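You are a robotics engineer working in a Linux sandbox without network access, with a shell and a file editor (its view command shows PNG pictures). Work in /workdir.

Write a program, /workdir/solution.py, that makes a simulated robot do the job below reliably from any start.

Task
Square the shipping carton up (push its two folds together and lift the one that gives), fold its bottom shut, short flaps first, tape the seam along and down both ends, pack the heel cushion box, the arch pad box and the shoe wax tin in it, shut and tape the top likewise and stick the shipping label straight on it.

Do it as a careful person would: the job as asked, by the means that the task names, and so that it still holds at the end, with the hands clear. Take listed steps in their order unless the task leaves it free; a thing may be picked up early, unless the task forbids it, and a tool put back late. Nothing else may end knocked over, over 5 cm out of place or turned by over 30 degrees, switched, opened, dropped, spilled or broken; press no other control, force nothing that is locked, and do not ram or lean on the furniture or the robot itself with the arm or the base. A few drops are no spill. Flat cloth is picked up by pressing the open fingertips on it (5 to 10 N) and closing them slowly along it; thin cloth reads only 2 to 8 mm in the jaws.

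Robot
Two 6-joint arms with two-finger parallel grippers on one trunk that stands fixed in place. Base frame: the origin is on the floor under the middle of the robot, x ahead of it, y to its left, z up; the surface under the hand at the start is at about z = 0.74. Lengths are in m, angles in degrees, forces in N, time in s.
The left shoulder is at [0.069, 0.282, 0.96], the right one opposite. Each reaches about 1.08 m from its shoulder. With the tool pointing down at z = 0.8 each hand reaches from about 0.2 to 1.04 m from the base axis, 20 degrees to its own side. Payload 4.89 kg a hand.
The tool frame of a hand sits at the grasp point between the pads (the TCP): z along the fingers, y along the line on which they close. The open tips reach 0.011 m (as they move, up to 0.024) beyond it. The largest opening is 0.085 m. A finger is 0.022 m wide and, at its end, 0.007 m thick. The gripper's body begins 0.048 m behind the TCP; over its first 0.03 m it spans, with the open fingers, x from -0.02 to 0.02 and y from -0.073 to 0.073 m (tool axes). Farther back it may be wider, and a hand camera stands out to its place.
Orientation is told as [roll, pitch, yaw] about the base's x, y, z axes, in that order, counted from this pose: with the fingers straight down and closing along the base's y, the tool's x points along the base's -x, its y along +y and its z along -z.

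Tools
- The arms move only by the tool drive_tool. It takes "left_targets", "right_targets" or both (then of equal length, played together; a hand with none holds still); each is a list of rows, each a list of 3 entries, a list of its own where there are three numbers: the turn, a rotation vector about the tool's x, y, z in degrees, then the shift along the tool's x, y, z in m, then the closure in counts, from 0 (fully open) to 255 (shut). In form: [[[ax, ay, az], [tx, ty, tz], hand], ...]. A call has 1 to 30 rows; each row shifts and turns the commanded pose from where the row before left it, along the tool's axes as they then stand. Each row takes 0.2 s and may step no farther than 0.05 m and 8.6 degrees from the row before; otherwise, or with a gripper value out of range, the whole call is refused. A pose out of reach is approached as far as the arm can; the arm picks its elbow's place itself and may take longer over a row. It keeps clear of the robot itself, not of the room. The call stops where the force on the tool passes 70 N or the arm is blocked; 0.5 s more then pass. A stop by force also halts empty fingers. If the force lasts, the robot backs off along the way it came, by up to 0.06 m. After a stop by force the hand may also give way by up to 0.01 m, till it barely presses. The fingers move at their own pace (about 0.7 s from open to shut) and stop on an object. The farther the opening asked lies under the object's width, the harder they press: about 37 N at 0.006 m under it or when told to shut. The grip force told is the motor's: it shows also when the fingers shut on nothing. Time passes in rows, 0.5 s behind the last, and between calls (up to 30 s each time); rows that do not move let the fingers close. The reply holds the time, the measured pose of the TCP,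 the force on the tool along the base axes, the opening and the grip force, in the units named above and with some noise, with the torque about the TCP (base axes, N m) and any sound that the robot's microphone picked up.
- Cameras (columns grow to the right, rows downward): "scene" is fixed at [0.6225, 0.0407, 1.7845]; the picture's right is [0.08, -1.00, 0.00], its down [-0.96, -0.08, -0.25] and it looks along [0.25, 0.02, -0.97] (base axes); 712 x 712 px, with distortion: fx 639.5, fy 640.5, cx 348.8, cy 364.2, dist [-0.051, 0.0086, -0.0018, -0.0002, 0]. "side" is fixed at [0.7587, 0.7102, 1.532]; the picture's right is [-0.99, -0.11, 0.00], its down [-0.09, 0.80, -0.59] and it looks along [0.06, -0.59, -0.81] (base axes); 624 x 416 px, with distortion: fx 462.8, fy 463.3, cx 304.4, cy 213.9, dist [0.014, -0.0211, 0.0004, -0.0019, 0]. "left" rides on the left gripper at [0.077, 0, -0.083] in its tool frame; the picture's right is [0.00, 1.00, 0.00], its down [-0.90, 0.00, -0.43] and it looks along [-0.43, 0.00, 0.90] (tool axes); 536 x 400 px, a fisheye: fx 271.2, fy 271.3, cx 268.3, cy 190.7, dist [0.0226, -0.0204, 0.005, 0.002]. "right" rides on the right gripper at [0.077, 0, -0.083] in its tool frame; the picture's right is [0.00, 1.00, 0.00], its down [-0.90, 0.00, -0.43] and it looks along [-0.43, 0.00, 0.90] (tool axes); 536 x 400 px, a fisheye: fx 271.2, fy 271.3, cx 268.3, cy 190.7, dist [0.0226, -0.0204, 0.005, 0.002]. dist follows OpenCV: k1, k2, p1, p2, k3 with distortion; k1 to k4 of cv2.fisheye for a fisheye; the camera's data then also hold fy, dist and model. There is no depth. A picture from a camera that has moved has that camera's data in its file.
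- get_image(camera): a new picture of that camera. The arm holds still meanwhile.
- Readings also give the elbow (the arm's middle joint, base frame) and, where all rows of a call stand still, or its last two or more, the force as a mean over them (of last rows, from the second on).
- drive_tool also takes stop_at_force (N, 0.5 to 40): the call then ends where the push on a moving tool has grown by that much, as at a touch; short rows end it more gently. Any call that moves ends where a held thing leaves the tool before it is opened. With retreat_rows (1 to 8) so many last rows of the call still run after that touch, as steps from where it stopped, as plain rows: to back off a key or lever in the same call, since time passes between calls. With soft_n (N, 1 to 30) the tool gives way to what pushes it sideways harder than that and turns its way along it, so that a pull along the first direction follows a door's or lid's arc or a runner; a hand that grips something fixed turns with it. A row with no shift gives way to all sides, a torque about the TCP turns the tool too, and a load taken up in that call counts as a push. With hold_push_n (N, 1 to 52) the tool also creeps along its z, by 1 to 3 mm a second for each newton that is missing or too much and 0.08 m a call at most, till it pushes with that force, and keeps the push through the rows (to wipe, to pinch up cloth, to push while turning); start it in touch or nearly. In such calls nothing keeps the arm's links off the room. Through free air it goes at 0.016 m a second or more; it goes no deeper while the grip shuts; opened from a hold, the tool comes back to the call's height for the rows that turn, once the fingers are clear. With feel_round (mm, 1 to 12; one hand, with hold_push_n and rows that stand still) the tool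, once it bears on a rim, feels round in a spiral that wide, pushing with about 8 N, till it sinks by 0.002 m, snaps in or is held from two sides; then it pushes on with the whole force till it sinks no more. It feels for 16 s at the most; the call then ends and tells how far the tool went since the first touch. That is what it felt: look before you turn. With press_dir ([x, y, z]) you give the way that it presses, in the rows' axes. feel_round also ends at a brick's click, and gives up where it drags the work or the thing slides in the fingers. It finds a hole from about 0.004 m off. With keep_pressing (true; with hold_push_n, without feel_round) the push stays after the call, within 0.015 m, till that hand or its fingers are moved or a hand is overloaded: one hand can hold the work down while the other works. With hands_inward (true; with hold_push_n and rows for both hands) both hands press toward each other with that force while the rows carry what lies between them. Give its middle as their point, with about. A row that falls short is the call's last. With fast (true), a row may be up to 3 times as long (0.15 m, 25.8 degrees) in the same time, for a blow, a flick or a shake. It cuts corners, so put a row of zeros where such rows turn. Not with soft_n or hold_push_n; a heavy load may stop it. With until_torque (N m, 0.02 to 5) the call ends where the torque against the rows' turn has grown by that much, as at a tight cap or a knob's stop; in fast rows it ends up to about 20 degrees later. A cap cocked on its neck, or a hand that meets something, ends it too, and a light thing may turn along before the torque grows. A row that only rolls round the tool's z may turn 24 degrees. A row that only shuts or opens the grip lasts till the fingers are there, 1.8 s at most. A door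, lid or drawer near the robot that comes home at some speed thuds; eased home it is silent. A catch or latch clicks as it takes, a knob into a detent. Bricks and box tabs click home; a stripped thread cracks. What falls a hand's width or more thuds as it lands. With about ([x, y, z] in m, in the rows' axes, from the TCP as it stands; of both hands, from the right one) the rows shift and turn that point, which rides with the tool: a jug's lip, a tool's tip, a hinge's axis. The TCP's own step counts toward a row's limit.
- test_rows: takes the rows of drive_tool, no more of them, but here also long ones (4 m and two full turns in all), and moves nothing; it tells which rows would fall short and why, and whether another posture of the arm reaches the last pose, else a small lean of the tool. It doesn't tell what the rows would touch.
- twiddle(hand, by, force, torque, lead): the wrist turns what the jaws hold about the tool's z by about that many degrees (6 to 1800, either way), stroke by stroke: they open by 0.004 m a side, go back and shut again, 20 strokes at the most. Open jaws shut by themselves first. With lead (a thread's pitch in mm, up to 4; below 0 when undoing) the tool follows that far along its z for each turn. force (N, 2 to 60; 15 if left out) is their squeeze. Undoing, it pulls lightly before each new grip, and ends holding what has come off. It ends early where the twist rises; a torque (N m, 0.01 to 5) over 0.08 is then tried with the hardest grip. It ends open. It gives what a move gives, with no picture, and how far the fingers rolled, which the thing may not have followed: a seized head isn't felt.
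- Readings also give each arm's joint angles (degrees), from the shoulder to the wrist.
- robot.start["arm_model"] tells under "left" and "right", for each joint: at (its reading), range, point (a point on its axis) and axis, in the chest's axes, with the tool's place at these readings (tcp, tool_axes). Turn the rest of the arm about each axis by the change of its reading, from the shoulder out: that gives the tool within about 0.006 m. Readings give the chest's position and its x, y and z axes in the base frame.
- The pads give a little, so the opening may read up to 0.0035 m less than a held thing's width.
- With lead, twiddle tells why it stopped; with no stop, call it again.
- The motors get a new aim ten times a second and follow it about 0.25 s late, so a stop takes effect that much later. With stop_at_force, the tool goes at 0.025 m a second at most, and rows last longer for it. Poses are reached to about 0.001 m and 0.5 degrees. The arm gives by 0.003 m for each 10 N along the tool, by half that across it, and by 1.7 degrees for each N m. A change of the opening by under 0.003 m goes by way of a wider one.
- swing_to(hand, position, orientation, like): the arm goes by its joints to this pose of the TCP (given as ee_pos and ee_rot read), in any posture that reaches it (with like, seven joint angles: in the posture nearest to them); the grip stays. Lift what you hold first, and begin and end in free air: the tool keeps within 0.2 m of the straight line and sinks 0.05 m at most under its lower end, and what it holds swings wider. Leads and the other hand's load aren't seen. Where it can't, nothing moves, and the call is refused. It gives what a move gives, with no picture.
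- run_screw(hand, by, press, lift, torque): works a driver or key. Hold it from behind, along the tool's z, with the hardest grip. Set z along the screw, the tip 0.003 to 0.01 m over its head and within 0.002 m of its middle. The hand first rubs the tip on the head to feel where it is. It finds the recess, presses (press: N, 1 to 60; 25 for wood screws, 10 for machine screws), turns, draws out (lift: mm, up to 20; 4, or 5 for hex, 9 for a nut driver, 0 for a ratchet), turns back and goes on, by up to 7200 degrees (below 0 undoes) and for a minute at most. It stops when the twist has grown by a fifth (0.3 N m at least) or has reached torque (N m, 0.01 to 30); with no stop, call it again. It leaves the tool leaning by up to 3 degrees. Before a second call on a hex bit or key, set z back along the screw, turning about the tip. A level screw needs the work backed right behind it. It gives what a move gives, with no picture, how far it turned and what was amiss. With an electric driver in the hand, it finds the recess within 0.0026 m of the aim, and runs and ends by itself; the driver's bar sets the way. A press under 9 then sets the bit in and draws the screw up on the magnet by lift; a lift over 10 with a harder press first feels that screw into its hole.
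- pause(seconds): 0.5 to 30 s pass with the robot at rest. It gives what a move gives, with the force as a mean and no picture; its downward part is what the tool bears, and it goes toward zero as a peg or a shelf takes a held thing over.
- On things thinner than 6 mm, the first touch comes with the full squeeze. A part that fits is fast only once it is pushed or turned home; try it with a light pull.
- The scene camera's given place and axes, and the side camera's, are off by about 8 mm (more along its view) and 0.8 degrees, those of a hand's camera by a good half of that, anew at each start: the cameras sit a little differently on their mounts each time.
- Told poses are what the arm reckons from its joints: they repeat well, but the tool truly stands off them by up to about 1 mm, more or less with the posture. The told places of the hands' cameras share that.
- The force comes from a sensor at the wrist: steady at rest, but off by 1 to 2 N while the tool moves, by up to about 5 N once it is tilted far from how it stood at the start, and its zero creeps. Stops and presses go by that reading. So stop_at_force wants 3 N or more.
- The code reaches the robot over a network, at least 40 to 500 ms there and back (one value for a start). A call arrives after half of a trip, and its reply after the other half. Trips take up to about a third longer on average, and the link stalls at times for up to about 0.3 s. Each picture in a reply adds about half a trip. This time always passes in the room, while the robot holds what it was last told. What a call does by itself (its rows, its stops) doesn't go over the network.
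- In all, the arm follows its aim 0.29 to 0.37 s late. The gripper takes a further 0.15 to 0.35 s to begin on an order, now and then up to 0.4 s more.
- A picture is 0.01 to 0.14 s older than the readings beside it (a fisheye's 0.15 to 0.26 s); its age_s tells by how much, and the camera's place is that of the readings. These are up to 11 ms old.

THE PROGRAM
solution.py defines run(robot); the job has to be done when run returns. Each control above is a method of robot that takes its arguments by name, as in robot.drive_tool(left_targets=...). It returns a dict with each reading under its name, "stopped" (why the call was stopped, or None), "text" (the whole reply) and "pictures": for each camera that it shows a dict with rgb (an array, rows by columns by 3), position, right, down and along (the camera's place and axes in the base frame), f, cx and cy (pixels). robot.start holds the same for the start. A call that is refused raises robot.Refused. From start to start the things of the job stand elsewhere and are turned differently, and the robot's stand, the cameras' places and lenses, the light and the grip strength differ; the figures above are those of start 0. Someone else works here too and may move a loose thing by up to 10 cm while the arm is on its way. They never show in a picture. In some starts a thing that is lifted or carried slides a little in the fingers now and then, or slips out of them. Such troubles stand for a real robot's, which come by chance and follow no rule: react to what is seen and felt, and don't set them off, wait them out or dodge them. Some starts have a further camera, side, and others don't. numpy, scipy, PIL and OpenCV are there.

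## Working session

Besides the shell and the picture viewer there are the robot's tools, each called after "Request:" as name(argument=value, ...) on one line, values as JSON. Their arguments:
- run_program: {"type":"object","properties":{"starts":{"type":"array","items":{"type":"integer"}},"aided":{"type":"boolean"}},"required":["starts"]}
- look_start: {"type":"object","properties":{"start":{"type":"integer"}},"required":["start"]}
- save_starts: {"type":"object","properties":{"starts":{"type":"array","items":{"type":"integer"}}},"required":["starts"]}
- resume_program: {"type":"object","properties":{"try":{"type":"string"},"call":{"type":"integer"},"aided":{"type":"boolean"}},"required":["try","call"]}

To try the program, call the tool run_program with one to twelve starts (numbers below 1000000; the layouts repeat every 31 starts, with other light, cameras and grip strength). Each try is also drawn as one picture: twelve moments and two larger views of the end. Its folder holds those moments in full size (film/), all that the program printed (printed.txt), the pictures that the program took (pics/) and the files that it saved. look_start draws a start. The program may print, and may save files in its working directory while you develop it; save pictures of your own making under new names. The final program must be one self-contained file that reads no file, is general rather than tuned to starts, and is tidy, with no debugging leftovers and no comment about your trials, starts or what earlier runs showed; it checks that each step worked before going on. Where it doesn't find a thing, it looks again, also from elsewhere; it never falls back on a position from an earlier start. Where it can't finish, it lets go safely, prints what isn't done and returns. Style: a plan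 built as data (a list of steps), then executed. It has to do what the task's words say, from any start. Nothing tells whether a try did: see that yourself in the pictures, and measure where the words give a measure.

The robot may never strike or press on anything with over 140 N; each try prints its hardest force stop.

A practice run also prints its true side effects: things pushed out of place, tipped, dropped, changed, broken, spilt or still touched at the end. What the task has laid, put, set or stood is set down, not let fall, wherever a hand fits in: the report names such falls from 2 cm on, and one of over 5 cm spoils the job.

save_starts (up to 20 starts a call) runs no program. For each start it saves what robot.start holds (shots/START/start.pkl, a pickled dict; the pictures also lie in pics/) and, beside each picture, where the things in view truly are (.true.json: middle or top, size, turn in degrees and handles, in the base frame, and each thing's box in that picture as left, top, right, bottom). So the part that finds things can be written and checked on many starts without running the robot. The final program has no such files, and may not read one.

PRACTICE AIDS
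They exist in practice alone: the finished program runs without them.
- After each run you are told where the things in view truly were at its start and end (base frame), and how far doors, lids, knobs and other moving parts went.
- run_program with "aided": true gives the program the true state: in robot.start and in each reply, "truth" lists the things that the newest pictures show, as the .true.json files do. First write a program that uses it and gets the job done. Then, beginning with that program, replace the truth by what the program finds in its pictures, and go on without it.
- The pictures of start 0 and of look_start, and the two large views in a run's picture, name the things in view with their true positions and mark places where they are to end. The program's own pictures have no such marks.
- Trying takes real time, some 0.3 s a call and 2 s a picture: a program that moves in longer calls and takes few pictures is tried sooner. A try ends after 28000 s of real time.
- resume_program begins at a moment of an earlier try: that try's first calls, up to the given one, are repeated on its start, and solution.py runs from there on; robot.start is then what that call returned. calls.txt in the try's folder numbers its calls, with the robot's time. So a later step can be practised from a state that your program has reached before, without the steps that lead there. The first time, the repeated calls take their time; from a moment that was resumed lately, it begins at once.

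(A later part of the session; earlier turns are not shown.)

```bash
cd /workdir; sed -n 350,700p dev/job.py
```

```text
        rig.move({hand: rig.aim[hand] + Z * 0.015}, {hand: rig.aim[hand] + vec(-0.01, 0, 0.07)}, step=0.025)
        self.check_hold(hand)

    def is_holding(self, hand):
        return self.rig.opening(hand) > 0.006

    def see_hold(self, hand):
        """Sees how the thing sits in the hand."""
        held, views = self.held[hand], self.bench.shoot(hand)
        require(self.is_holding(hand), 'the %s has slipped out of the fingers' % held.name)
        held.pose = self.rig.measured(hand)
        fit = refine(held, held.place, views)
        if fit.share < 0.7:
            fit = best_fit(fit, [refine(held, place, views) for place in held.other_shapes()], 0.1)
        if fit.share > 0.5:
            held.place = fit.place
        self.rig.load[hand] = held.load()

    def check_hold(self, hand):
        self.see_hold(hand)
        held = self.held[hand]
        require(np.abs(held.place[:3]).max() < 0.013 and abs(held.place[3]) < held.thing.most_turn,
                'the %s has slid in the fingers' % held.name)

    def set_down(self, hand, pose):
        """Lowers the held thing from over its place until it stands, and opens the fingers as the pose says."""
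        rig, held = self.rig, self.held[hand]
        shut = held.carrying(pose).opened(0.0)
        for force in (3.5, 6):
            touched = not rig.move({hand: shut - Z * 0.025}, step=0.004, stop_at_force=force)
            require(self.is_holding(hand), 'the %s has slipped out of the fingers' % held.name)
            require(touched, 'the %s finds nothing to stand on' % held.name)
            if rig.aim[hand].p[2] < shut.p[2] + 0.005:
                break
        self.held[hand] = rig.load[hand] = None
        del self.homes[held.thing]
        rig.grip(**{hand: pose.o})

    def put_back(self, hand):
        """Sets the held thing down where it was first taken from."""
        rig, held = self.rig, self.held[hand]
        pose, place = self.homes[held.thing]
        rig.travel({OTHER[hand]: PARKED[OTHER[hand]], hand: held.carrying(pose.opened(0.0) + vec(-0.01, 0, 0.11))})
        self.see_hold(hand)
        rig.move(*({hand: held.carrying(pose.opened(0.0) + Z * up)} for up in (0.1, 0.02)), step=0.025)
        self.set_down(hand, pose)
        held.thing.place = place
        self.bench.things.append(held.thing)
        self.bench.map_room()
        rig.move(*({hand: rig.aim[hand].back(distance) - held.thing.sidestep()} for distance in (0, 0.08)))

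    # ---- taping

    def take_gun(self):
        self.take('right', self.bench.gun, [GUN_GRASP + Z * GUN_HEIGHT], 0.022, GUN_BALLS + (0, 0, GUN_HEIGHT, 0))

    def return_gun(self):
        if self.bench.gun in self.homes:
            if not self.held['right']:
                self.take_gun()
            self.put_back('right')

    def tape(self):
        """Holds the long flaps shut and runs a strip up one end, along the seam and down the other end."""
        rig, carton, offset = self.rig, self.carton, np.zeros(3)

        def hold(height, o):
            return {'left': touch_pose(vec(0.06, 0, height), Z, leaning(X * 20, X), o).placed(*carton.top())}

        def steady(height, along, lean):
            return {'left': touch_pose(vec(along, -0.07, height), Z, leaning(-Y * lean, -Y)).placed(origin, Q)}

        def roller(way_point):
            return {'right': self.held['right'].carrying(roller_pose(*(way_point + offset)).placed(origin, Q))}

        def roll(way, step):
            rig.move(*(roller(way_point) for way_point in way), step=step, turn=6, dwell=2)

        def lean_on_end(force):
            offset[0] += np.clip(((rig.force('right') - idle_force) @ Q[:, 0] - force) * 0.4, -2.5, 2.5)

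        self.keep_in_place()
        self.take_gun()
        self.bench.approach(carton, hold(0.11, OPEN))
        origin, Q = carton.top()
        rig.move(hold(0.06, OPEN), hold(0.004, 0.065), hold(-0.009, 0.065), step=0.014)
        carton.flaps[:] = FLAPS_SHUT
        self.bench.map_room()

        rig.travel(roller(TAPE_START - X * 25))
        self.check_hold('right')
        roll([TAPE_START - X * 12], 0.012)
        idle_force, idle_torque, reach, push = rig.force('right'), rig.torque('right'), -4.0, 0.0
        rig.sounds, prised = '', rig.opening('right') + 0.001
        while push < (4.5 if rig.heard('rip') else 6) and rig.opening('right') < prised:
            reach += np.clip((5.7 - push) * 1.2, 1, 4)
            require(reach < 24, 'the roller does not meet the carton')
            roll([TAPE_START + X * reach], 0.006)
            push = (rig.torque('right') - idle_torque) @ Q[:, 1] / 0.164
        offset[0] = reach - push * 1.2
        roll(TAPE_UP_WALL, 0.008)
        require(rig.heard('rip'), 'the tape did not take hold')
        roll(TAPE_ONTO_TOP, 0.008)
        offset[1] = np.clip(((rig.force('right') - idle_force)[2] - 10) * 0.35, -4, 4)
        roll(TAPE_FIRST_HALF, 0.012)

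        rest = [roller(way_point) for way_point in TAPE_FIRST_HALF[-1:] + TAPE_SECOND_HALF + (TAPE_END,)]
        spot = rig.choose(product((0, -0.03, 0.03), (15, 25, 35)),
                          lambda spot: [{**steady(0, *spot), **station} for station in rest], ['carton'])
        rig.move({'left': rig.aim['left'].back(0.04).opened(OPEN) + Q[:, 0] * 0.02})
        rig.travel(steady(0.03, *spot), margin=0.015)
        free_force = rig.force('left')
        rig.move(steady(-0.005, *spot), step=0.012, dwell=2)
        rig.bear_down('left', 20, free_force)

        roll(TAPE_SECOND_HALF, 0.012)
        offset[:2] = offset[0] + offset[1], 0
        roll(TAPE_ROUND_EDGE, 0.005)
        lean_on_end(5.5)
        roll([TAPE_END], 0.008)
        rig.sounds = ''
        for steepness in (40, 48, 52, 55, 58, 61, 65, 70):
            lean_on_end(5.5 if steepness < 50 else 7)
            roll([TAPE_END + Z * steepness], 0.008)
            if rig.heard('snap'):
                break
        rig.move(roller(TAPE_END + vec(30, 0, steepness)), steady(0.05, *spot), step=0.015)

    def check_tape(self):
        """Looks for flaps that stay shut, and for the strip along the seam and on both end walls."""
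        bench, carton, views = self.bench, self.carton, []
        azimuths = {'left': (140, 120, 160), 'right': (300, 285, 270)}
        spots = [(vec(along, 0, 0), Z) for along in np.linspace(-0.1, 0.1, 7)]
        spots += [(vec(end * HALF_LENGTH, 0, -depth), X * end) for end in (-1, 1) for depth in (0.012, 0.025)]

        def is_taped(spot, normal):
            origin, Q = carton.top()
            points = origin + (spot + np.outer((-0.055, -0.008, 0.008, 0.055), Y)) @ Q.T
            contrasts = [view.tape_contrast(points, Q @ normal) for view in views]
            return max((c for c in contrasts if c is not None), default=1) > 0.12

        for turn in range(3):
            self.rig.travel(bench.viewpoints(carton.top()[0], HANDS, turn, azimuths, 0.26, 0.2))
            views = bench.shoot('scene', *HANDS) + views
            if not bench.locate(carton, views[:3]):
                views = bench.find(carton)
            bench.map_room()
            require(carton.flaps[1] > 80, 'the flaps do not stay shut')
            spots = [spot for spot in spots if not is_taped(*spot)]
            if not spots:
                carton.bottom_shut = True
                return
        raise Failure('the tape does not cover the seam')

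    # ---- packing

    def pack(self, name, along, across, inset, camera, lean):
        """Sets an article on the carton's floor, at a place given from its middle; it goes in clear of the wall."""
        rig, bench, carton, article = self.rig, self.bench, self.carton, self.bench.goods[name]
        width, grasp = article.size[1], Pose(Z * 0.028, leaning(-Y * lean, Y * camera), 0.0)
        turns = range(0, 360, 15) if isinstance(article, Tin) else (90, 270)
        corners = all_corners(article.shape(article.place[3]))

        def stowed(inset=0.0, up=0.0):
            return (grasp + vec(along, across + inset, 2 * BOARD + up)).placed(carton.foot(), carton.top()[1])

        if bench.is_packed(article):
            bench.things.remove(article)
            return bench.map_room()
        self.keep_in_place()
        grasps = sorted((grasp.placed(Z * article.place[3], yawed(turn)) for turn in turns),
                        key=lambda option: np.linalg.norm(turn_between(article.axes() @ option.R, stowed().R)))
        self.take('left', article, grasps, width, np.c_[corners, np.full(len(corners), 0.002)])
        bench.approach(carton, {'left': stowed(inset, 0.215)})
        self.check_hold('left')
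        way = stowed(inset, 0.21), stowed(inset, 0.05), stowed(inset, 0.05), stowed(0, 0.048)
        rig.move(*({'left': self.held['left'].carrying(pose)} for pose in way), step=0.025, dwell=1)
        self.set_down('left', stowed().opened(width + 0.012))
        rig.move({'left': rig.aim['left'] + Z * 0.05}, {'left': stowed(inset / 2, 0.22).opened(width + 0.012)}, step=0.035)

    # ---- labelling

    def label_poses(self):
        """The left hand looks on while the right one holds the label over the carton."""
        watch = self.bench.viewpoints(self.carton.top()[0], ['left'], 0, {'left': (60, 80, 40)}, 0.24, 0.17)
        return {**watch, 'right': laying_pose(60, 0.16, 30).placed(*self.carton.top())}

    def peel_label(self):
        """Pinches the label's free end and peels it off the feeder."""
        rig, bench, feeder = self.rig, self.bench, self.bench.feeder

        def peel(ahead, up, o=0.0, pitch=20):
            point = vec(LABEL_PINCH - LABEL_LENGTH / 2 + ahead, 0, FEEDER_HEIGHT + 0.0005 + up)
            return {'right': pinch_pose(point, X, pitch, o).placed(feeder.foot(), feeder.axes())}

        if feeder not in bench.settled:
            self.keep_in_place()
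            bench.approach(feeder, peel(-0.045, 0.002, 0.03, 27), margin=0.015)
            rig.move(peel(0, 0.002, 0.03), step=0.015)
            rig.move(peel(0, 0.006), dwell=4, may_stop=True)
            rig.move(*(peel(*way) for way in LABEL_PEEL), step=0.012)
            rig.load['right'] = balls_along((0, 0, 0.07), (0, 0, 0.1), 0.05)
            bench.settled.append(feeder)
        rig.travel(self.label_poses())
        if refine(feeder, feeder.place, bench.shoot('scene'), bench.others(feeder)).share > 0.7:
            rig.load['right'] = None
            bench.settled.remove(feeder)
            raise Failure('the label is still on the feeder')

    def lay_label(self):
        """Lays the label along one top flap, from its far edge on, and presses it down."""
        rig, carton = self.rig, self.carton

        def press(along, height, lean):
            return {'left': touch_pose(LABEL_EDGE + vec(along, 0, height), Z, leaning(lean, -X), 0.05).placed(*carton.top())}

        def dabs(*spots):
            return [press(along, height, lean) for along in spots for height in (0.01, -0.004, -0.004, 0.01)]

        if rig.load['right'] is None:
            return
        self.bench.approach(carton, self.label_poses())
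        rig.load['right'] = None
        rig.move(*({'right': laying_pose(*way).placed(*carton.top())} for way in LABEL_ARC), step=0.009)
        lean = rig.choose([vec(along, across, 0) for across in (-8, 0, 8, 16) for along in (-8, 0)],
                          lambda lean: [{**press(along, 0.03, lean), 'right': rig.aim['right']} for along in (0.023, 0.06)],
                          ['carton'], 0.012)
        rig.travel(press(0.023, 0.03, lean), margin=0.015)
        rig.move(*dabs(0.023, 0.06)[:-1], step=0.012)
        loose = rig.aim['right'].opened(0.008) + Z * 0.001
        rig.move({'right': loose}, dwell=3, may_stop=True)
        rig.move({'right': loose.back(0.04)}, {'right': loose.back(0.08) + Z * 0.03}, step=0.008)
        rig.move(press(0.06, 0.01, lean), *dabs(0.095, 0.122), press(0.122, 0.06, lean), step=0.012)

    def check_label(self):
        bench, carton = self.bench, self.carton
        views = bench.find(carton)
        origin, Q = carton.top()
        label = Label('label', *(origin + Q[:, 1] * LABEL_EDGE[1])[:2], carton.place[2] + 90, origin[2] - TABLE + 0.001)
        require(bench.locate(label, views), 'the label is not on the carton')
        require(abs(wrap(label.place[2] - carton.place[2], 90)) < 5, 'the label is not straight')

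    # ---- ending, and mending what went wrong

    def withdraw(self):
        self.rig.travel(PARKED)

    def free_hands(self):
        """Takes the hands off whatever they touch, notes what they have lost and puts back what they hold."""
        rig, bench, retreats = self.rig, self.bench, {}
        rig.pause()
        for hand, held in self.held.items():
            if held and not self.is_holding(hand):
                pose, place = self.homes[held.thing]
                held.thing.elsewhere = [held.thing.place]
                held.thing.place = np.r_[place[:2] + (rig.aim[hand].p - pose.p)[:2], place[2:]]
                self.held[hand] = rig.load[hand] = None
                bench.things.append(held.thing)
                bench.missing.append(held.thing)
            if rig.room_gap(rig.body(hand), ['back']) < 0.02:
                aim = rig.aim[hand] if rig.load[hand] is not None else rig.aim[hand].opened(max(rig.aim[hand].o, 0.01))
                retreats[hand] = max(aim.back(0.04) + Z * 0.02, aim + Z * 0.05, key=lambda pose: min(slack(joints(hand, pose)), 0))
        if retreats:
            rig.move(retreats, step=0.015, may_stop=True)
        for hand in HANDS:
            if self.held[hand]:
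                self.put_back(hand)

    def recover(self):
        """After a step has failed, frees the hands and looks anew, from other sides."""
        bench = self.bench
        bench.side += 1
        self.free_hands()
        if bench.surveyed:
            for thing in dict.fromkeys(bench.missing + [self.carton]):
                bench.find(thing)
                bench.missing = [other for other in bench.missing if other is not thing]

    def let_go(self):
        """Sets down, right where it is, whatever could not be put back."""
        rig = self.rig
        for hand in HANDS:
            if rig.load[hand] is not None:
                rig.move({hand: rig.aim[hand] + Z * (TABLE - rig.aim[hand].p[2])}, stop_at_force=4)
                rig.load[hand] = None
                rig.grip(**{hand: OPEN})
                rig.move({hand: rig.aim[hand] + Z * 0.1}, may_stop=True)


# A step that fails is tried again, after going back by so many steps.
Step = namedtuple('Step', 'title action arguments back tries', defaults=((), 0, 6))

PLAN = [
    Step('find the things on the bench', Job.survey),
    Step('make room at the folds of the carton', Job.make_room),
    Step('push the folds together and lift one', Job.open_up, back=1),
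    Step('set the carton square', Job.set_square),
    Step('stand it bottom up', Job.carry, (BOTTOM_UP, 0)),
    Step('turn its bottom seam to the gun', Job.carry, (BOTTOM_UP, WORK_YAW)),
    Step('fold the short bottom flaps', Job.fold_short_flaps, (125,)),
    Step('fold the long bottom flaps', Job.fold_long_flaps),
    Step('tape the bottom', Job.tape),
    Step('put the gun back', Job.return_gun),
    Step('check the bottom tape', Job.check_tape, back=2, tries=3),
    Step('lay the carton on its side', Job.carry, (TURNED, 0)),
    Step('stand it top up', Job.carry, (TOP_UP, 0)),
    Step('turn its top seam to the gun', Job.carry, (TOP_UP, WORK_YAW)),
    Step('pack the heel cushion box', Job.pack, ('heel cushion box', 0.036, -0.033, 0.009, 1, 3)),
    Step('pack the arch pad box', Job.pack, ('arch pad box', -0.036, -0.022, 0, 1, 4)),
    Step('pack the shoe wax tin', Job.pack, ('shoe wax tin', 0.036, 0.057, -0.012, -1, 12)),
    Step('fold the short top flaps', Job.fold_short_flaps, (120,)),
    Step('fold the long top flaps', Job.fold_long_flaps),
    Step('tape the top', Job.tape),
    Step('put the gun back', Job.return_gun),
    Step('check the top tape', Job.check_tape, back=2, tries=3),
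    Step('peel the label off the feeder', Job.peel_label),
    Step('stick the label on', Job.lay_label),
    Step('check the label', Job.check_label, tries=2),
    Step('take the hands away', Job.withdraw),
]


def run(robot):
    job, troubles = Job(robot), (Failure, ValueError, robot.Refused)
    number, failures, upset = 0, Counter(), False
    while number < len(PLAN):
        step = PLAN[number]
        try:
            if upset:
                job.recover()
                upset = False
            step.action(job, *step.arguments)
            number += 1
        except troubles as trouble:
            print('Trouble while trying to %s: %s.' % (step.title, trouble))
            failures[number] += 1
            if failures[number] >= step.tries:
                break
            number, upset = number - step.back * (not upset), True
    else:
        print('The carton is packed, taped and labelled.')
        return
    for action in (job.free_hands, job.let_go, job.withdraw):
        with suppress(*troubles):
            action()
    print('Not done: %s.' % '; '.join(step.title for step in PLAN[number:]))
```

```bash
cd /workdir; cat dev/core.py
```

```text
import re
from collections import Counter, defaultdict, namedtuple
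from contextlib import suppress
from copy import copy
from itertools import product

import cv2
import numpy as np
from scipy.optimize import least_squares
from scipy.spatial.transform import Rotation

X, Y, Z = np.eye(3)
EYE = np.eye(3)
HANDS = ('left', 'right')
SIDE, OTHER = {'left': 1, 'right': -1}, {'left': 'right', 'right': 'left'}
TABLE = 0.74
OPEN = 0.085


class Failure(Exception):
    """A step did not work."""


def require(condition, complaint):
    if not condition:
        raise Failure(complaint)


# ---------------------------------------------------------------- geometry

def vec(*a):
    return np.array(a, float)


def unit(v):
    return np.asarray(v, float) / np.linalg.norm(v)


def cosd(a):
    return np.cos(np.radians(a))


def sind(a):
    return np.sin(np.radians(a))


def wrap(a, period=360):
    return (a + period / 2) % period - period / 2


def rot(axis, deg):
    return Rotation.from_rotvec(unit(axis) * np.radians(deg)).as_matrix()


def turn_between(a, b):
    """Rotation vector (degrees, in a's axes) that takes a to b."""
    return np.degrees(Rotation.from_matrix(a.T @ b).as_rotvec())


def yawed(deg):
    c, s = cosd(deg), sind(deg)
    return np.array([[c, -s, 0], [s, c, 0], [0, 0, 1]])


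def frame(z, x):
    z = unit(z)
    x = unit(x - z * (x @ z))
    return np.column_stack([x, np.cross(z, x), z])


DOWN = np.diag([-1., 1., -1.])


def tip_length(opening):
    """How far the fingertips reach beyond the grasp point."""
    return 0.024 - 0.057 * (1 - np.sqrt(1 - ((opening / 2 - 0.005) / 0.057) ** 2))


class Pose:
    """Place, axes and finger opening of a hand."""

    def __init__(self, p, R, o):
        self.p, self.R, self.o = np.asarray(p, float), R, o

    @staticmethod
    def tip(point, R, o=0.0):
        return Pose(point - R[:, 2] * tip_length(o), R, o)

    def __add__(self, shift):
        return Pose(self.p + shift, self.R, self.o)

    def __sub__(self, shift):
        return self + -shift

    def opened(self, o):
        return Pose(self.p, self.R, o)

    def back(self, distance):
        return self - distance * self.R[:, 2]

    def placed(self, origin, Q):
        return Pose(origin + Q @ self.p, Q @ self.R, self.o)

    def inverse(self):
        """Origin and axes of the outer frame as seen from the hand."""
        return -self.p @ self.R, self.R.T


# -------------------------------------------------------------- kinematics

SHOULDER = vec(0.06, -0.42, 0.96)
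UPPER, FORE, OFFSET, WRIST, TOOL = 0.425, 0.392, 0.134, 0.1, 0.242
LOW = vec(-100, -80, 13, -50, 14, -171)
HIGH = vec(100, 105, 155, 268, 166, 171)


def mirror(hand):
    return vec(1, -SIDE[hand] * 1., 1)


def joints(hand, pose):
    """Joint angles for a pose; out of reach, they leave their working range."""
    m = mirror(hand)
    x, z = pose.R[:, 0] * m, pose.R[:, 2] * m
    d = pose.p * m - TOOL * z - SHOULDER
    q1 = np.arctan2(d[1], d[0]) - np.arcsin(min(1, OFFSET / np.hypot(d[0], d[1])))
    a, n = vec(np.cos(q1), np.sin(q1), 0), vec(-np.sin(q1), np.cos(q1), 0)
    q5 = np.arccos(np.clip(z @ n, -1, 1))
    e = np.cross(z, n) / (np.sin(q5) + 1e-9)
    u, v = (d - WRIST * e) @ a, d[2] - WRIST * e[2]
    q3 = np.arccos(np.clip((u * u + v * v - UPPER ** 2 - FORE ** 2) / (2 * UPPER * FORE), -1, 1))
    q2 = np.arctan2(u, v) - np.arctan2(FORE * np.sin(q3), UPPER + FORE * np.cos(q3))
    q4 = (np.degrees(q2 + q3 - np.arctan2(e @ a, e[2])) + 166) % 360 - 76
    q6 = np.arctan2(np.cross(x, e) @ z, -e @ x)
    return np.degrees([q1, q2, q3, np.radians(q4), q5, q6])


def slack(q):
    """Degrees by which the joints stay inside their working range."""
    return min((q - LOW).min(), (HIGH - q).min())


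def chain(hand, q):
    """Tool place, tool axes and the arm's links (ends and radius) at these joint angles."""
    q1, q2, q3, q4, q5, q6 = np.radians(q)
    a, n = vec(np.cos(q1), np.sin(q1), 0), vec(-np.sin(q1), np.cos(q1), 0)
    elbow = SHOULDER + UPPER * (np.sin(q2) * a + np.cos(q2) * Z)
    w1 = elbow + FORE * (np.sin(q2 + q3) * a + np.cos(q2 + q3) * Z)
    phi = q2 + q3 - q4 + np.pi / 2
    e, f = np.sin(phi) * a + np.cos(phi) * Z, np.cos(phi) * a - np.sin(phi) * Z
    w = w1 + OFFSET * n + WRIST * e
    z = np.cos(q5) * n + np.sin(q5) * f
    x = -e * np.cos(q6) + (np.cos(q5) * f - np.sin(q5) * n) * -np.sin(q6)
    m = mirror(hand)
    ends = np.array([(SHOULDER + 0.138 * n, elbow + 0.138 * n), (elbow + 0.138 * n, elbow - 0.02 * n),
                     (elbow + 0.007 * n, w1 + 0.007 * n), (w1 - 0.02 * n, w1 + OFFSET * n),
                     (w1 + OFFSET * n - 0.02 * e, w), (w - 0.02 * z, w + 0.11 * z)]) * m
    x, z = x * m, z * m
    return w * m + TOOL * z, np.column_stack([x, np.cross(z, x), z]), ends


LINK_BALLS = [(i, t, r) for i, (count, r) in enumerate(
    ((9, .06), (4, .06), (11, .046), (5, .046), (4, .044), (5, .042))) for t in np.linspace(0, 1, count)]
LINK_INDEX, LINK_SHARE, LINK_RADIUS = (np.array(c) for c in zip(*LINK_BALLS))


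def balls_along(a, b, r, spacing=1.0):
    a, b = np.array(a, float), np.array(b, float)
    count = int(np.linalg.norm(b - a) / max(r * spacing, 0.008)) + 2
    return np.c_[np.linspace(a, b, count), np.full(count, r)]


def hand_balls(o, known={}):
    """The gripper and its camera as balls (x, y, z, radius) in the tool frame."""
    o = round(o, 3)
    if o not in known:
        t, k = tip_length(o), o / OPEN
        parts = [((0, 0, -0.14), (0, 0, -0.105), 0.0385), ((0, -0.02, -0.082), (0, 0.02, -0.082), 0.02),
                 ((0.084, 0, -0.098), (0.084, 0, -0.098), 0.024), ((0.03, 0, -0.125), (0.08, 0, -0.115), 0.012)]
        for s in (-1, 1):
            for x in (-0.007, 0.007):
                knee = (x, s * (o / 2 + 0.0257), t - 0.051)
                parts += [((x, s * (o / 2 + 0.0035), t - 0.004), (x, s * (o / 2 + 0.0035), t - 0.036), 0.004),
                          ((x, s * (o / 2 + 0.007), t - 0.035), knee, 0.006),
                          (knee, (x, s * (0.0552 + 0.007 * k), -0.0635 - 0.024 * k ** 1.5), 0.007),
                          ((2 * x, s * (o / 2 + 0.0077), t - 0.0445), (2 * x, s * 0.0132, -0.0775), 0.006)]
        known[o] = np.vstack([balls_along(*part, spacing=1.5) for part in parts])
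    return known[o]


def moved_balls(balls, origin, R):
    return np.c_[origin + balls[:, :3] @ R.T, balls[:, 3]]


def arm_balls(hand, q, o, load=None):
    p, R, ends = chain(hand, q)
    links = ends[LINK_INDEX, 0] + (ends[LINK_INDEX, 1] - ends[LINK_INDEX, 0]) * LINK_SHARE[:, None]
    tool = hand_balls(o) if load is None else np.vstack([hand_balls(o), load])
    return np.vstack([np.c_[links, LINK_RADIUS], moved_balls(tool, p, R)])


def ball_gap(a, b):
    square = (a[:, :3] ** 2).sum(1)[:, None] + (b[:, :3] ** 2).sum(1) - 2 * a[:, :3] @ b[:, :3].T
    return (np.sqrt(np.maximum(square, 0)) - a[:, 3:] - b[:, 3]).min()


class Blocks:
    """The boxes that enclose some prisms, each given by the corners of its floor and its lid."""

    def __init__(self, prisms):
        self.R = np.array([frame(high[0] - low[0], low[1] - low[0]) for low, high in prisms])
        local = [corners.reshape(-1, 3) @ R for corners, R in zip(prisms, self.R)]
        low, high = np.array([p.min(0) for p in local]), np.array([p.max(0) for p in local])
        self.middle, self.half = (low + high)[:, None] / 2, (high - low)[:, None] / 2

    def gap(self, balls):
        d = np.abs(balls[:, :3] @ self.R - self.middle) - self.half
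        return (np.sqrt((np.maximum(d, 0) ** 2).sum(2)) + np.minimum(d.max(2), 0) - balls[:, 3]).min()


# ------------------------------------------------------------------ motion

ROW_SHIFT, ROW_TURN, MAX_ROWS = 0.048, 8.4, 30
AXIAL_GIVE, SIDE_GIVE = 0.00035, 0.00044
JOINT_WEIGHT = vec(1.6, 1.6, 1.2, 1, 1, 0.8)


def line(a, b, step=ROW_SHIFT, turn=ROW_TURN, count=None):
    """Poses from a (left out) to b."""
    spin = turn_between(a.R, b.R)
    count = count or row_count(a, b, step, turn)
    return [Pose(a.p + (b.p - a.p) * f, a.R @ Rotation.from_rotvec(np.radians(spin * f)).as_matrix(), b.o)
            for f in np.arange(1, count + 1) / count]


def row_count(a, b, step=ROW_SHIFT, turn=ROW_TURN):
    need = max(np.linalg.norm(b.p - a.p) / step, np.linalg.norm(turn_between(a.R, b.R)) / turn)
    return max(1, int(np.ceil(need - 1e-6)))


class Rig:
    """The two arms, with a model of what stands around them."""

    def __init__(self, robot):
        self.robot = robot
        self.reading = robot.start
        self.room, self.sounds = {}, ''
        self.load = dict.fromkeys(HANDS)
        self.aim = {h: self.measured(h) for h in HANDS}
        self.random = np.random.default_rng(1)

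    def measured(self, hand):
        angles = Rotation.from_euler('xyz', self.reading[hand + '_ee_rot'], degrees=True)
        return Pose(self.reading[hand + '_ee_pos'], angles.as_matrix() @ DOWN, self.opening(hand))

    def opening(self, hand):
        return float(np.clip(self.reading[hand + '_opening'], 0, OPEN))

    def force(self, hand):
        return np.array(self.reading[hand + '_contact_force'])

    def torque(self, hand):
        return np.array(self.reading[hand + '_ft_torque'])

    def heard(self, sound):
        return re.search(r'\b%s\b' % sound, self.sounds) is not None

    def pause(self, seconds=0.5):
        self.reading = self.robot.pause(seconds=seconds)

    def settle(self, free_hands):
        """Lets the arms come to rest. A stop leaves their aim a little uncertain; a hand in free air shows it."""
        self.pause()
        for hand in free_hands:
            aim, measured = self.aim[hand], self.measured(hand)
            if row_count(aim, measured, 0.0015, 0.8) > 1:
                self.aim[hand] = measured.opened(aim.o)

    def play(self, tracks, may_stop=False, **options):
        """Drives the hands through their rows of poses; tells whether they got through unstopped."""
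        length, first = max(len(t) for t in tracks.values()), 0
        while first < length:
            targets, meant, last = {}, dict(self.aim), min(first + MAX_ROWS, length)
            for hand, track in tracks.items():
                rows, at = [], self.aim[hand]
                for i in range(first, last):
                    to = track[min(i, len(track) - 1)]
                    rows.append([turn_between(at.R, to.R).round(4).tolist(), (at.R.T @ (to.p - at.p)).round(6).tolist(),
                                 int(np.clip(round(255 * (1 - to.o / OPEN)), 0, 255))])
                    at = to
                targets[hand + '_targets'], meant[hand] = rows, at
            self.reading = self.robot.drive_tool(**targets, **options)
            self.aim.update(meant)
            self.sounds += ''.join(re.findall(r'heard:(.*)', self.reading['text']))
            stopped, short = self.reading['stopped'], 'out of reach' in self.reading['text']
            for hand in HANDS:
                if stopped or hand + ' hand out of reach' in self.reading['text']:
                    self.aim[hand] = self.measured(hand).opened(self.aim[hand].o)
            require(not short, 'a hand fell short of its aim')
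            if stopped:
                row = re.search(r'row (\d+) \((left|right) hand\): the held thing left', stopped)
                if row and self.load[row[2]] is None:
                    first = min(first + int(row[1]), length - 1)
                    rest = [{h: tracks[h][min(i, len(tracks[h]) - 1)] if h in tracks else meant[h] for h in HANDS}
                            for i in range(first, length)]
                    return self.move(*rest, may_stop=may_stop, **options)
                require(may_stop or 'stop_at_force' in options, 'a move was ' + stopped.split(';')[0])
                return False
            first = last
        return True

    def move(self, *stations, step=ROW_SHIFT, turn=ROW_TURN, dwell=0, **options):
        """Straight moves through stations, each a dict of hand: pose."""
        hands = [h for h in HANDS if any(h in s for s in stations)]
        tracks = {h: [self.aim[h]] for h in hands}
        for station in stations:
            pairs = {h: (tracks[h][-1], station.get(h, tracks[h][-1])) for h in hands}
            count = max(row_count(a, b, step, turn) for a, b in pairs.values())
            for h, (a, b) in pairs.items():
                tracks[h] += line(a, b, count=count)
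        return self.play({h: t[1:] + t[-1:] * dwell for h, t in tracks.items()}, **options)

    def grip(self, **openings):
        return self.move({h: self.aim[h].opened(o) for h, o in openings.items()}, may_stop=True)

    def bear_down(self, hand, force, idle):
        """Adjusts a hand that presses downward until it does so with about this force."""
        for _ in range(3):
            missing = force - (self.force(hand) - idle)[2]
            if abs(missing) > 3:
                self.move({hand: self.aim[hand] - Z * np.clip(missing * AXIAL_GIVE, -0.004, 0.004)}, dwell=2)

    def body(self, hand, pose=None):
        pose = pose or self.aim[hand]
        return arm_balls(hand, joints(hand, pose), pose.o, self.load[hand])

    def room_gap(self, balls, ignore=()):
        return min(blocks.gap(balls) for name, blocks in self.room.items() if name not in ignore)

    def leeway(self, stations, ignore=(), floor=-1.0):
        """The least gap at these stations; a degree that a joint has to spare counts as 2 mm."""
        least = 1.0
        for station in stations:
            for hand, pose in station.items():
                least = min(least, slack(joints(hand, pose)) * 0.002)
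            if least > floor:
                bodies = [self.body(hand, pose) for hand, pose in station.items()]
                least = min(least, self.room_gap(np.vstack(bodies), ignore), ball_gap(*bodies) if len(bodies) > 1 else 1)
            if least <= floor:
                break
        return least

    def choose(self, options, stations, ignore=(), enough=0.02):
        """The first option whose stations leave enough leeway, else the one that leaves most."""
        best, most = None, -1.0
        for option in options:
            leeway = self.leeway(stations(option), ignore, most)
            if leeway > most:
                best, most = option, leeway
            if most >= enough:
                break
        require(most > -0.002, 'there is no room for the arms')
        return best

    def travel(self, goals, margin=0.025):
        """Brings hands to their goal poses on ways that keep clear of the room and of each other."""
        for hand, goal in goals.items():
            require(slack(joints(hand, goal)) > -6, 'a pose is out of reach for the %s hand' % hand)
        for order in (list(goals), list(goals)[::-1]):
            where, tracks = dict(self.aim), {}
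            for hand in order:
                other = OTHER[hand]
                way = self.find_way(hand, where[hand], goals[hand], self.body(other, where[other]), margin)
                if way is None:
                    break
                tracks[hand], where[hand] = way, goals[hand]
            else:
                return self.play(self.interleave(tracks, margin))
        raise Failure('no clear way for the arms')

    def interleave(self, tracks, margin):
        """Lets the second hand start as early as it can without meeting the first."""
        if len(tracks) < 2:
            return tracks
        (a, first), (b, second) = tracks.items()
        balls_a, balls_b = [self.body(a, p) for p in first], [self.body(b, p) for p in second]
        least = min(margin, ball_gap(balls_a[-1], balls_b[-1]), ball_gap(self.body(a), self.body(b))) - 0.003
        for wait in range(0, len(first), 3):
            if all(ball_gap(balls_a[min(i + wait, len(first) - 1)], balls_b[min(i, len(second) - 1)]) > least
                   for i in range(max(len(second), len(first) - wait))):
                break
        else:
            wait = len(first)
        return {a: first, b: [self.aim[b]] * wait + second}

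    def find_way(self, hand, start, goal, other, margin):
        """Rows of poses from start to goal, found in joint space; None if there is no way."""
        def gaps(q, o):
            balls = arm_balls(hand, q, o, self.load[hand])
            return np.array([ball_gap(balls, other)] + [blocks.gap(balls) for blocks in self.room.values()])

        def clear(q):
            ease = min(np.abs(q - q0).max(), np.abs(q - q1).max()) * 0.002
            return all((gaps(q, o) >= np.minimum(margin, least + ease)).all() for o in openings)

        def free(a, b):
            count = int(np.abs((b - a) * JOINT_WEIGHT).max() / 2.5) + 2
            shares = np.linspace(0, 1, count)[1:]
            return all(clear(a + (b - a) * f) for f in np.r_[shares[2::4], np.delete(shares, np.s_[2::4])])

        def length(path):
            return sum(np.linalg.norm((b - a) * JOINT_WEIGHT) for a, b in zip(path, path[1:]))

        def escapes(pose):
            shifts = [Z * 0.04, Z * 0.1, Z * 0.2, Z * 0.3, -0.07 * pose.R[:, 2], -0.14 * pose.R[:, 2] + 0.05 * Z,
                      vec(-0.1, 0, 0.12), vec(-0.15, 0.1 * SIDE[hand], 0.22), vec(0, 0.1 * SIDE[hand], 0.1)]
            found = [joints(hand, pose + s) for s in shifts]
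            return [joints(hand, pose)] + [q for q in found if slack(q) > 0]

        q0, q1 = joints(hand, start), joints(hand, goal)
        openings = {start.o, goal.o} if self.load[hand] is None else {self.opening(hand)}
        least = np.min([gaps(q, o) for q in (q0, q1) for o in openings], axis=0) - 0.003
        if least[0] < -0.003:
            return None
        outs = [q for q in escapes(start) if free(q0, q)]
        ins = [q for q in escapes(goal) if free(q, q1)]
        paths = sorted(([q0, a, b, q1] for a in outs for b in ins), key=length)
        path = next((p for p in paths if free(p[1], p[2])), None)
        for _ in range(400 if path is None and outs and ins else 0):
            a, b = outs[self.random.integers(len(outs))], ins[self.random.integers(len(ins))]
            middle = (a + b) / 2 + self.random.normal(0, 1, 6) * vec(15, 15, 18, 25, 25, 30)
            if slack(middle) > 0 and clear(middle) and free(a, middle) and free(middle, b):
                path = [q0, a, middle, b, q1]
                break
        if path is None:
            return None
        rows, last = [], start
        fine = [a + (b - a) * f for a, b in zip(path, path[1:])
                for f in np.linspace(0, 1, int(np.abs((b - a) * JOINT_WEIGHT).max() / 0.7) + 2)[1:]]
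        poses = [Pose(*chain(hand, q)[:2], goal.o) for q in fine[:-1]] + [goal]
        corners = [np.abs(q[None] - np.array(path[1:-1])).max(1).min() < 1e-9 for q in fine]
        for pose, following, corner in zip(poses, poses[1:], corners):
            if row_count(last, following) > 1 or (corner and row_count(last, pose, 0.01, 2) > 1):
                rows.append(pose)
                last = pose
        return rows + line(last, goal)
```

```bash
cd /workdir; cat dev/scene.py; cat dev/dbg.py | sed -n 1,80p
```

```text
# ------------------------------------------------------------------ looking

CAMERA_AT = vec(0.077, 0, -0.083)
BENCH = Blocks([block(vec(1.1, 0, TABLE - 0.1), (1.05, 3, 0.2))])
UNSEEN_THINGS = Blocks([block(vec(1.1, 0, TABLE), (1.05, 3, 0.3))])
WHOLE_BENCH = vec(0.8, 0, TABLE), (0.24, 0.6)
AZIMUTHS = {'left': (150, 110, 185, 80), 'right': (235, 265, 200, 290)}


def camera_pose(eye, target, o=OPEN):
    """The pose in which a hand's camera looks from eye at target, past the fingers."""
    z = unit(target - eye)
    R = frame(z, -z * (1, 1, 0)) @ rot(Y, 19)
    return Pose(eye - R @ CAMERA_AT, R, o)


def back_of_bench(x, y):
    """What the arms keep out of: the instruction card and the stand, behind x and to the right of y."""
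    return Blocks([block(vec(x + 0.2, y - 1, 0.9), (0.4, 2, 0.32)), block(vec(1.35, 0, 0.9), (0.4, 3, 0.32))])


class Bench:
    """The things of the job, and the looking that keeps their places up to date."""

    def __init__(self, rig):
        self.rig, self.mats = rig, {}
        self.fixes = {name: np.zeros(6) for name in CAMERA_SLACK}
        self.carton = Carton('carton', 0.8, 0.03, 0, 2, *FLAPS_OPEN, LYING)
        self.gun = Gun('tape gun', 0, 0, 90)
        self.feeder = Feeder('label feeder', 0, 0, 0, FEEDER_HEIGHT)
        self.board = OrderBoard('order board')
        self.goods = {article.name: article for article in (
            Article('heel cushion box', (0.11, 0.052, 0.036), 'blue'),
            Article('arch pad box', (0.12, 0.046, 0.03), 'yellow'),
            Tin('shoe wax tin', (0.055, 0.055, 0.025), 'red'))}
        self.things, self.settled, self.missing, self.sightings = [], [], [], []
        self.surveyed, self.side = False, 0
        self.back = back_of_bench(1.02, 1.0)
        rig.room = {'bench': UNSEEN_THINGS, 'back': self.back}

    def map_room(self):
        self.rig.room = {thing.name: Blocks([part.corners for part in thing.parts()]) for thing in self.things}
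        self.rig.room.update(bench=BENCH, back=self.back)

    def shoot(self, *cameras):
        rig = self.rig
        rig.settle([hand for hand in HANDS if hand in cameras and rig.load[hand] is None])
        arms = [arm_balls(h, joints(h, rig.measured(h)), rig.opening(h)) for h in HANDS]
        loaded = np.vstack(arms + [rig.body(h) for h in HANDS])
        return [View(name, rig.robot.get_image(camera=name)['pictures'][name],
                     np.vstack(arms) if name in HANDS else loaded, self.fixes, self.mats) for name in cameras]

    def others(self, thing):
        return [part for other in self.things if other is not thing for part in other.parts()]

    def is_packed(self, article):
        local = (article.foot() - self.carton.foot()) @ self.carton.top()[1]
        return self.carton.tipped == TOP_UP and (np.abs(local[:2]) < (LENGTH / 2, WIDTH / 2)).all()

    def floor_under(self, article):
        on_board = (np.abs((article.foot() - self.board.foot()) @ self.board.axes()) < ORDER_BOARD / 2).all()
        return 2 * BOARD if self.is_packed(article) else ORDER_BOARD[2] * (on_board or not self.surveyed)

    def locate(self, thing, views, rigid=False, region=None):
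        """Fits a thing to the views, near its last place or anywhere in a region; tells whether it is there.

        A rigid fit only follows a thing of known shape, and leaves one that is out of view where it was."""
        others = self.others(thing)

        def fits(places):
            return [refine(thing, place, views, others, rigid) for place in places]

        if region:
            fit, areas = Fit(thing.place, 0, 0, 0), [(np.r_[region[0][:2], thing.place[2:]], region[1])]
        else:
            fit, *rivals = fits([thing.place] + ([] if rigid else thing.other_shapes()))
            if rigid and fit.seen < 25:
                return True
            fit = best_fit(fit, rivals, 0.05)
            areas = [(place, (0.13, 0.13)) for place in (fit.place, *thing.elsewhere)]
        for area in areas:
            if fit.share < 0.75:
                fit = best_fit(fit, [found for found in fits(search(thing, views, *area)) if found.firmness >= 6], 0.1)
        if fit.share < thing.least_share - 0.1 * rigid or (fit.firmness < 6 and not rigid):
            return False
        thing.place, thing.elsewhere = fit.place, []
        if isinstance(thing, Article):
            thing.place[3] = self.floor_under(thing)
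        return True

    def notice(self, thing, views):
        """Takes note if a thing that happens to be in view has been moved."""
        fit = refine(thing, thing.place, views, self.others(thing), rigid=True)
        if fit.seen > 40 and (fit.share < 0.6 or not thing.is_near(fit.place, 0.01, 5)):
            self.locate(thing, views)

    def viewpoints(self, target, hands, turn=0, azimuths=AZIMUTHS, away=0.26, up=0.32):
        """Poses from which the hands' cameras see a point."""
        rig, goals = self.rig, {}
        for hand in hands:
            other = OTHER[hand]
            beside = {other: goals.get(other, rig.aim[other])} if other in goals or other not in hands else {}
            poses = [camera_pose(target + yawed(a) @ X * away * far + Z * up, target)
                     for far in (1, 0.7) for a in np.roll(azimuths[hand], -turn)]
            with suppress(Failure):
                goals[hand] = rig.choose(poses, lambda pose: [{hand: pose, **beside}])
        require(goals, 'there is no room to look from')
        return goals

    def find(self, thing):
        """Looks at a thing with the empty hands, from other sides if it isn't found; returns the views."""
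        self.map_room()
        for turn in range(3):
            goals = self.viewpoints(thing.middle(), [h for h in HANDS if self.rig.load[h] is None], turn + self.side)
            self.rig.travel(goals)
            views = self.shoot('scene', *goals)
            if self.locate(thing, views) or (turn and self.locate(thing, views, region=WHOLE_BENCH)):
                for other in self.things:
                    if other is not thing and other not in self.settled + self.missing:
                        self.notice(other, views)
                self.map_room()
                return views
        raise Failure('the %s is not to be seen' % thing.name)

    def approach(self, thing, goals, margin=0.025):
        """Brings hands to poses near a thing and makes sure that it is still there; returns the views."""
        before = thing.place.copy()
        self.rig.travel(goals, margin)
        views = self.shoot('scene', *goals)
        stayed = self.locate(thing, views, rigid=True) and thing.is_near(before, 0.012, 5)
        self.map_room()
        if not stayed:
            self.missing.append(thing)
            raise Failure('the %s is no longer where it was' % thing.name)
        return views

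    def calibrate(self, views):
        """Adds views of the carton, as it stands now, to those that tell how the cameras sit."""
        model = copy(self.carton)
        self.sightings.append((model, views, self.others(self.carton)))
        calibrate(self.sightings, self.fixes)
        self.carton.place = model.place.copy()

    def survey(self):
        """Finds everything on the bench, and with the flat carton's help how the cameras sit."""
        rig, carton = self.rig, self.carton
        self.things = []
        self.fixes.update({name: np.zeros(6) for name in CAMERA_SLACK})
        rig.travel({h: camera_pose(vec(0.55, 0.03 + 0.3 * SIDE[h], 1.2), vec(0.82, 0.03 + 0.28 * SIDE[h], TABLE))
                    for h in HANDS})
        views = self.shoot('scene', *HANDS)
        carton.place = search(carton, views, np.r_[0.8, 0.03, 0, carton.place[3:]], (0.14, 0.26), 1)[0]
        for turn in (1, 2):
            azimuths = {'left': (105, 160, 130), 'right': (200, 255, 230)}
            rig.travel(self.viewpoints(carton.foot(), HANDS, turn - 1 + self.side, azimuths, 0.24, 0.37))
            views += self.shoot(*HANDS)
        self.sightings = []
        self.calibrate(views)
        require(refine(carton, carton.place, views).share > 0.75, 'the flat carton is not to be seen')
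        self.things.append(carton)
        for side, things in ((-1, [self.gun, self.feeder]), (1, self.goods.values())):
            for thing in things:
                self.seek(thing, views, (carton.foot() + Y * 0.35 * side, (0.22, 0.26)))
        self.seek(self.board, views, (np.median([article.foot() for article in self.goods.values()], axis=0), (0.06, 0.06)))
        self.back = back_of_bench(max(1.02, self.gun.place[0] + 0.07), carton.place[1] + 0.27)
        self.surveyed = True
        self.map_room()

    def seek(self, thing, views, region):
        """Finds a thing in a region: in these views, or else from other sides."""
        hand, turn = HANDS[int(region[0][1] < 0)], 0
        while not self.locate(thing, views, region=region):
            require(turn < 3, 'the %s is not to be seen' % thing.name)
            self.rig.travel(self.viewpoints(region[0], [hand], turn, up=0.4))
            views, turn = self.shoot('scene', hand), turn + 1
        self.things.append(thing)


# ==== development harness (not part of the final program)
import sys, pickle, base64, zlib, time, traceback
from copy import deepcopy
_log = open('log.txt', 'w')
_print = print
def log(*a): _log.write(' '.join(str(v) for v in a) + '\n'); _log.flush()
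def print(*a): _print(*a); log('PRINT', *a)
np.set_printoptions(precision=1, suppress=True, linewidth=200)
FALLBACK = False
RESUME = None
D = dict(n=0, truth={}, views=[], fits=[], states={})
def mm(v): return ' '.join('%.1f' % (x * 1000) for x in v)
def nn(v, f='%.1f'): return ' '.join(f % x for x in v)
def caller():
    f = sys._getframe(2); tag = ''
    while f.f_code.co_name in ('play', 'move', 'travel', 'grip', 'roll', 'approach', 'pause', 'shoot', 'find', 'bear_down', '<listcomp>', 'call', '_shoot'):
        if f.f_code.co_name in ('travel', 'grip', 'approach', 'find'): tag += '/' + f.f_code.co_name[:2]
        f = f.f_back
    return '%s:%d%s' % (f.f_code.co_name, f.f_lineno, tag)
class Spy:
    def __init__(s, robot): s.r = robot; s.start = robot.start; s.Refused = robot.Refused
    def __getattr__(s, name):
        def call(**kw):
            who = caller(); l = getattr(s.r, name)(**kw); D['n'] += 1
            if l.get('truth'):
                for t in l['truth']: D['truth'][t['name']] = t
                D['fresh'] = {t['name'] for t in l['truth']} | D.get('fresh', set())
            if name == 'get_image': return l
            D['fresh'] = set()
            hs = [h for h in HANDS if h + '_targets' in kw]
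            if name == 'pause' and kw['seconds'] < 0.6: return l
            out = '%3d %5.1f %s[%d]' % (D['n'], l['t'], who, len(kw[hs[0] + '_targets']) if hs else 0)
            for h in hs or HANDS:
                out += ' |%s %s F%s o%.1f' % (h[0], nn(np.array(l[h + '_ee_pos']) * 1000, '%.0f'), nn(l[h + '_contact_force']), l[h + '_opening'] * 1000)
            if who.startswith(('take', 'tape')) and 'right' in hs: out += ' T%s g%.0f' % (nn(l['right_ft_torque'], '%.2f'), l['right_grip_force'])
            if l.get('stopped'): out += ' STOP ' + str(l['stopped'])[8:60]
            for ln in l['text'].split('\n'):
                if 'heard' in ln or 'reach' in ln: out += ' ' + ln[:150]
            log(out)
            return l
        return call
def true_place(th):
    T = D['truth']
    if isinstance(th, Carton):
        g = lambda n: T.get('shipping carton ' + n)
        if 'shipping carton' not in D['fresh'] or not (g('back wall') and g('left wall') and g('right wall')): return None
        mid = (np.array(T['shipping carton']['centre']) + g('back wall')['centre']) / 2
        a = np.array(g('left wall')['centre']) - g('right wall')['centre']
        end = 'bottom' if th.tipped == BOTTOM_UP else 'top'
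        fl = [np.mean([(g('%s %s flap' % (s, end)) or {'now': np.nan})['now'] for s in ss]) for ss in (('left', 'right'), ('front', 'back'))] if th.is_standing() else [0, 0]
        return np.r_[mid[:2], np.degrees(np.arctan2(-a[0], a[1])), g('left wall')['now'], fl, th.tipped]
    name = {'tape gun': 'red tape gun', 'label feeder': 'shipping label', 'label': 'shipping label'}.get(th.name, th.name)
    if name not in D['fresh']: return None
    t = T[name]; c = np.array(t['centre']); y = t['yaw']
    if isinstance(th, Gun): c = c - yawed(y) @ vec(-0.1425, 0.0515, 0)
    if isinstance(th, Label): y += 90
    if isinstance(th, Feeder) and abs(c[2] - 0.815) > 0.003: return None
    y = th.place[2] + wrap(y - th.place[2], 180 if not isinstance(th, Gun) else 360)
    if isinstance(th, Tin): y = th.place[2]
    return np.r_[c[:2], y, th.place[3:]]
_settle = Rig.settle
def settle(self, hands):
    before = dict(self.aim); _settle(self, hands)
    for h in hands:
        if self.aim[h] is not before[h]: log('   SYNC', h, mm(self.aim[h].p - before[h].p), nn(turn_between(before[h].R, self.aim[h].R)))
Rig.settle = settle
def tell():
    o = []
    for n, t in D['truth'].items():
        if n not in D['fresh']: continue
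        m = n.replace('shipping ', '').replace('carton ', '')
        if 'now' in t:
            if abs(t['now']) > 0.6 and 'back wall' not in m and 'right wall' not in m: o.append('%s=%.0f' % (''.join(w[0] for w in m.split()), t['now']))
        elif n == 'shipping carton': o.append('z%.0f tilt%s' % (t['centre'][2] * 1000, t.get('tilt')))
    return ' '.join(sorted(o))
_View = View.__init__
def _view_init(self, name, picture, arms, fixes, mats):
    self.index = len(D['views'])
```

```bash
cd /workdir; ls runs/034_start50; grep -n -i "tin " runs/034_start50/log.txt | cut -c1-200 | head -30; grep -n "arch" runs/034_start50/log.txt | cut -c1-200 | head
```

```text
calls.txt
dump.pkl
film
film.png
log.txt
pics
printed.txt
solution.py
8:   loc#3 arch pad  719.8 346.5 -2.2 9.0 | sh 0.87 fm 66 n 253 fits 3 cpu 1.7 | err -2.2 -0.5 -0.2
166:== step 15 pack the arch pad box after call 225 rss 333
168:PRINT Trouble while trying to pack the arch pad box: there is no room for the arms.
171:== step 15 pack the arch pad box after call 231 rss 333
173:PRINT Trouble while trying to pack the arch pad box: there is no room for the arms.
176:== step 15 pack the arch pad box after call 237 rss 333
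178:PRINT Trouble while trying to pack the arch pad box: there is no room for the arms.
182:== step 15 pack the arch pad box after call 243 rss 333
184:PRINT Trouble while trying to pack the arch pad box: there is no room for the arms.
187:== step 15 pack the arch pad box after call 249 rss 333
```

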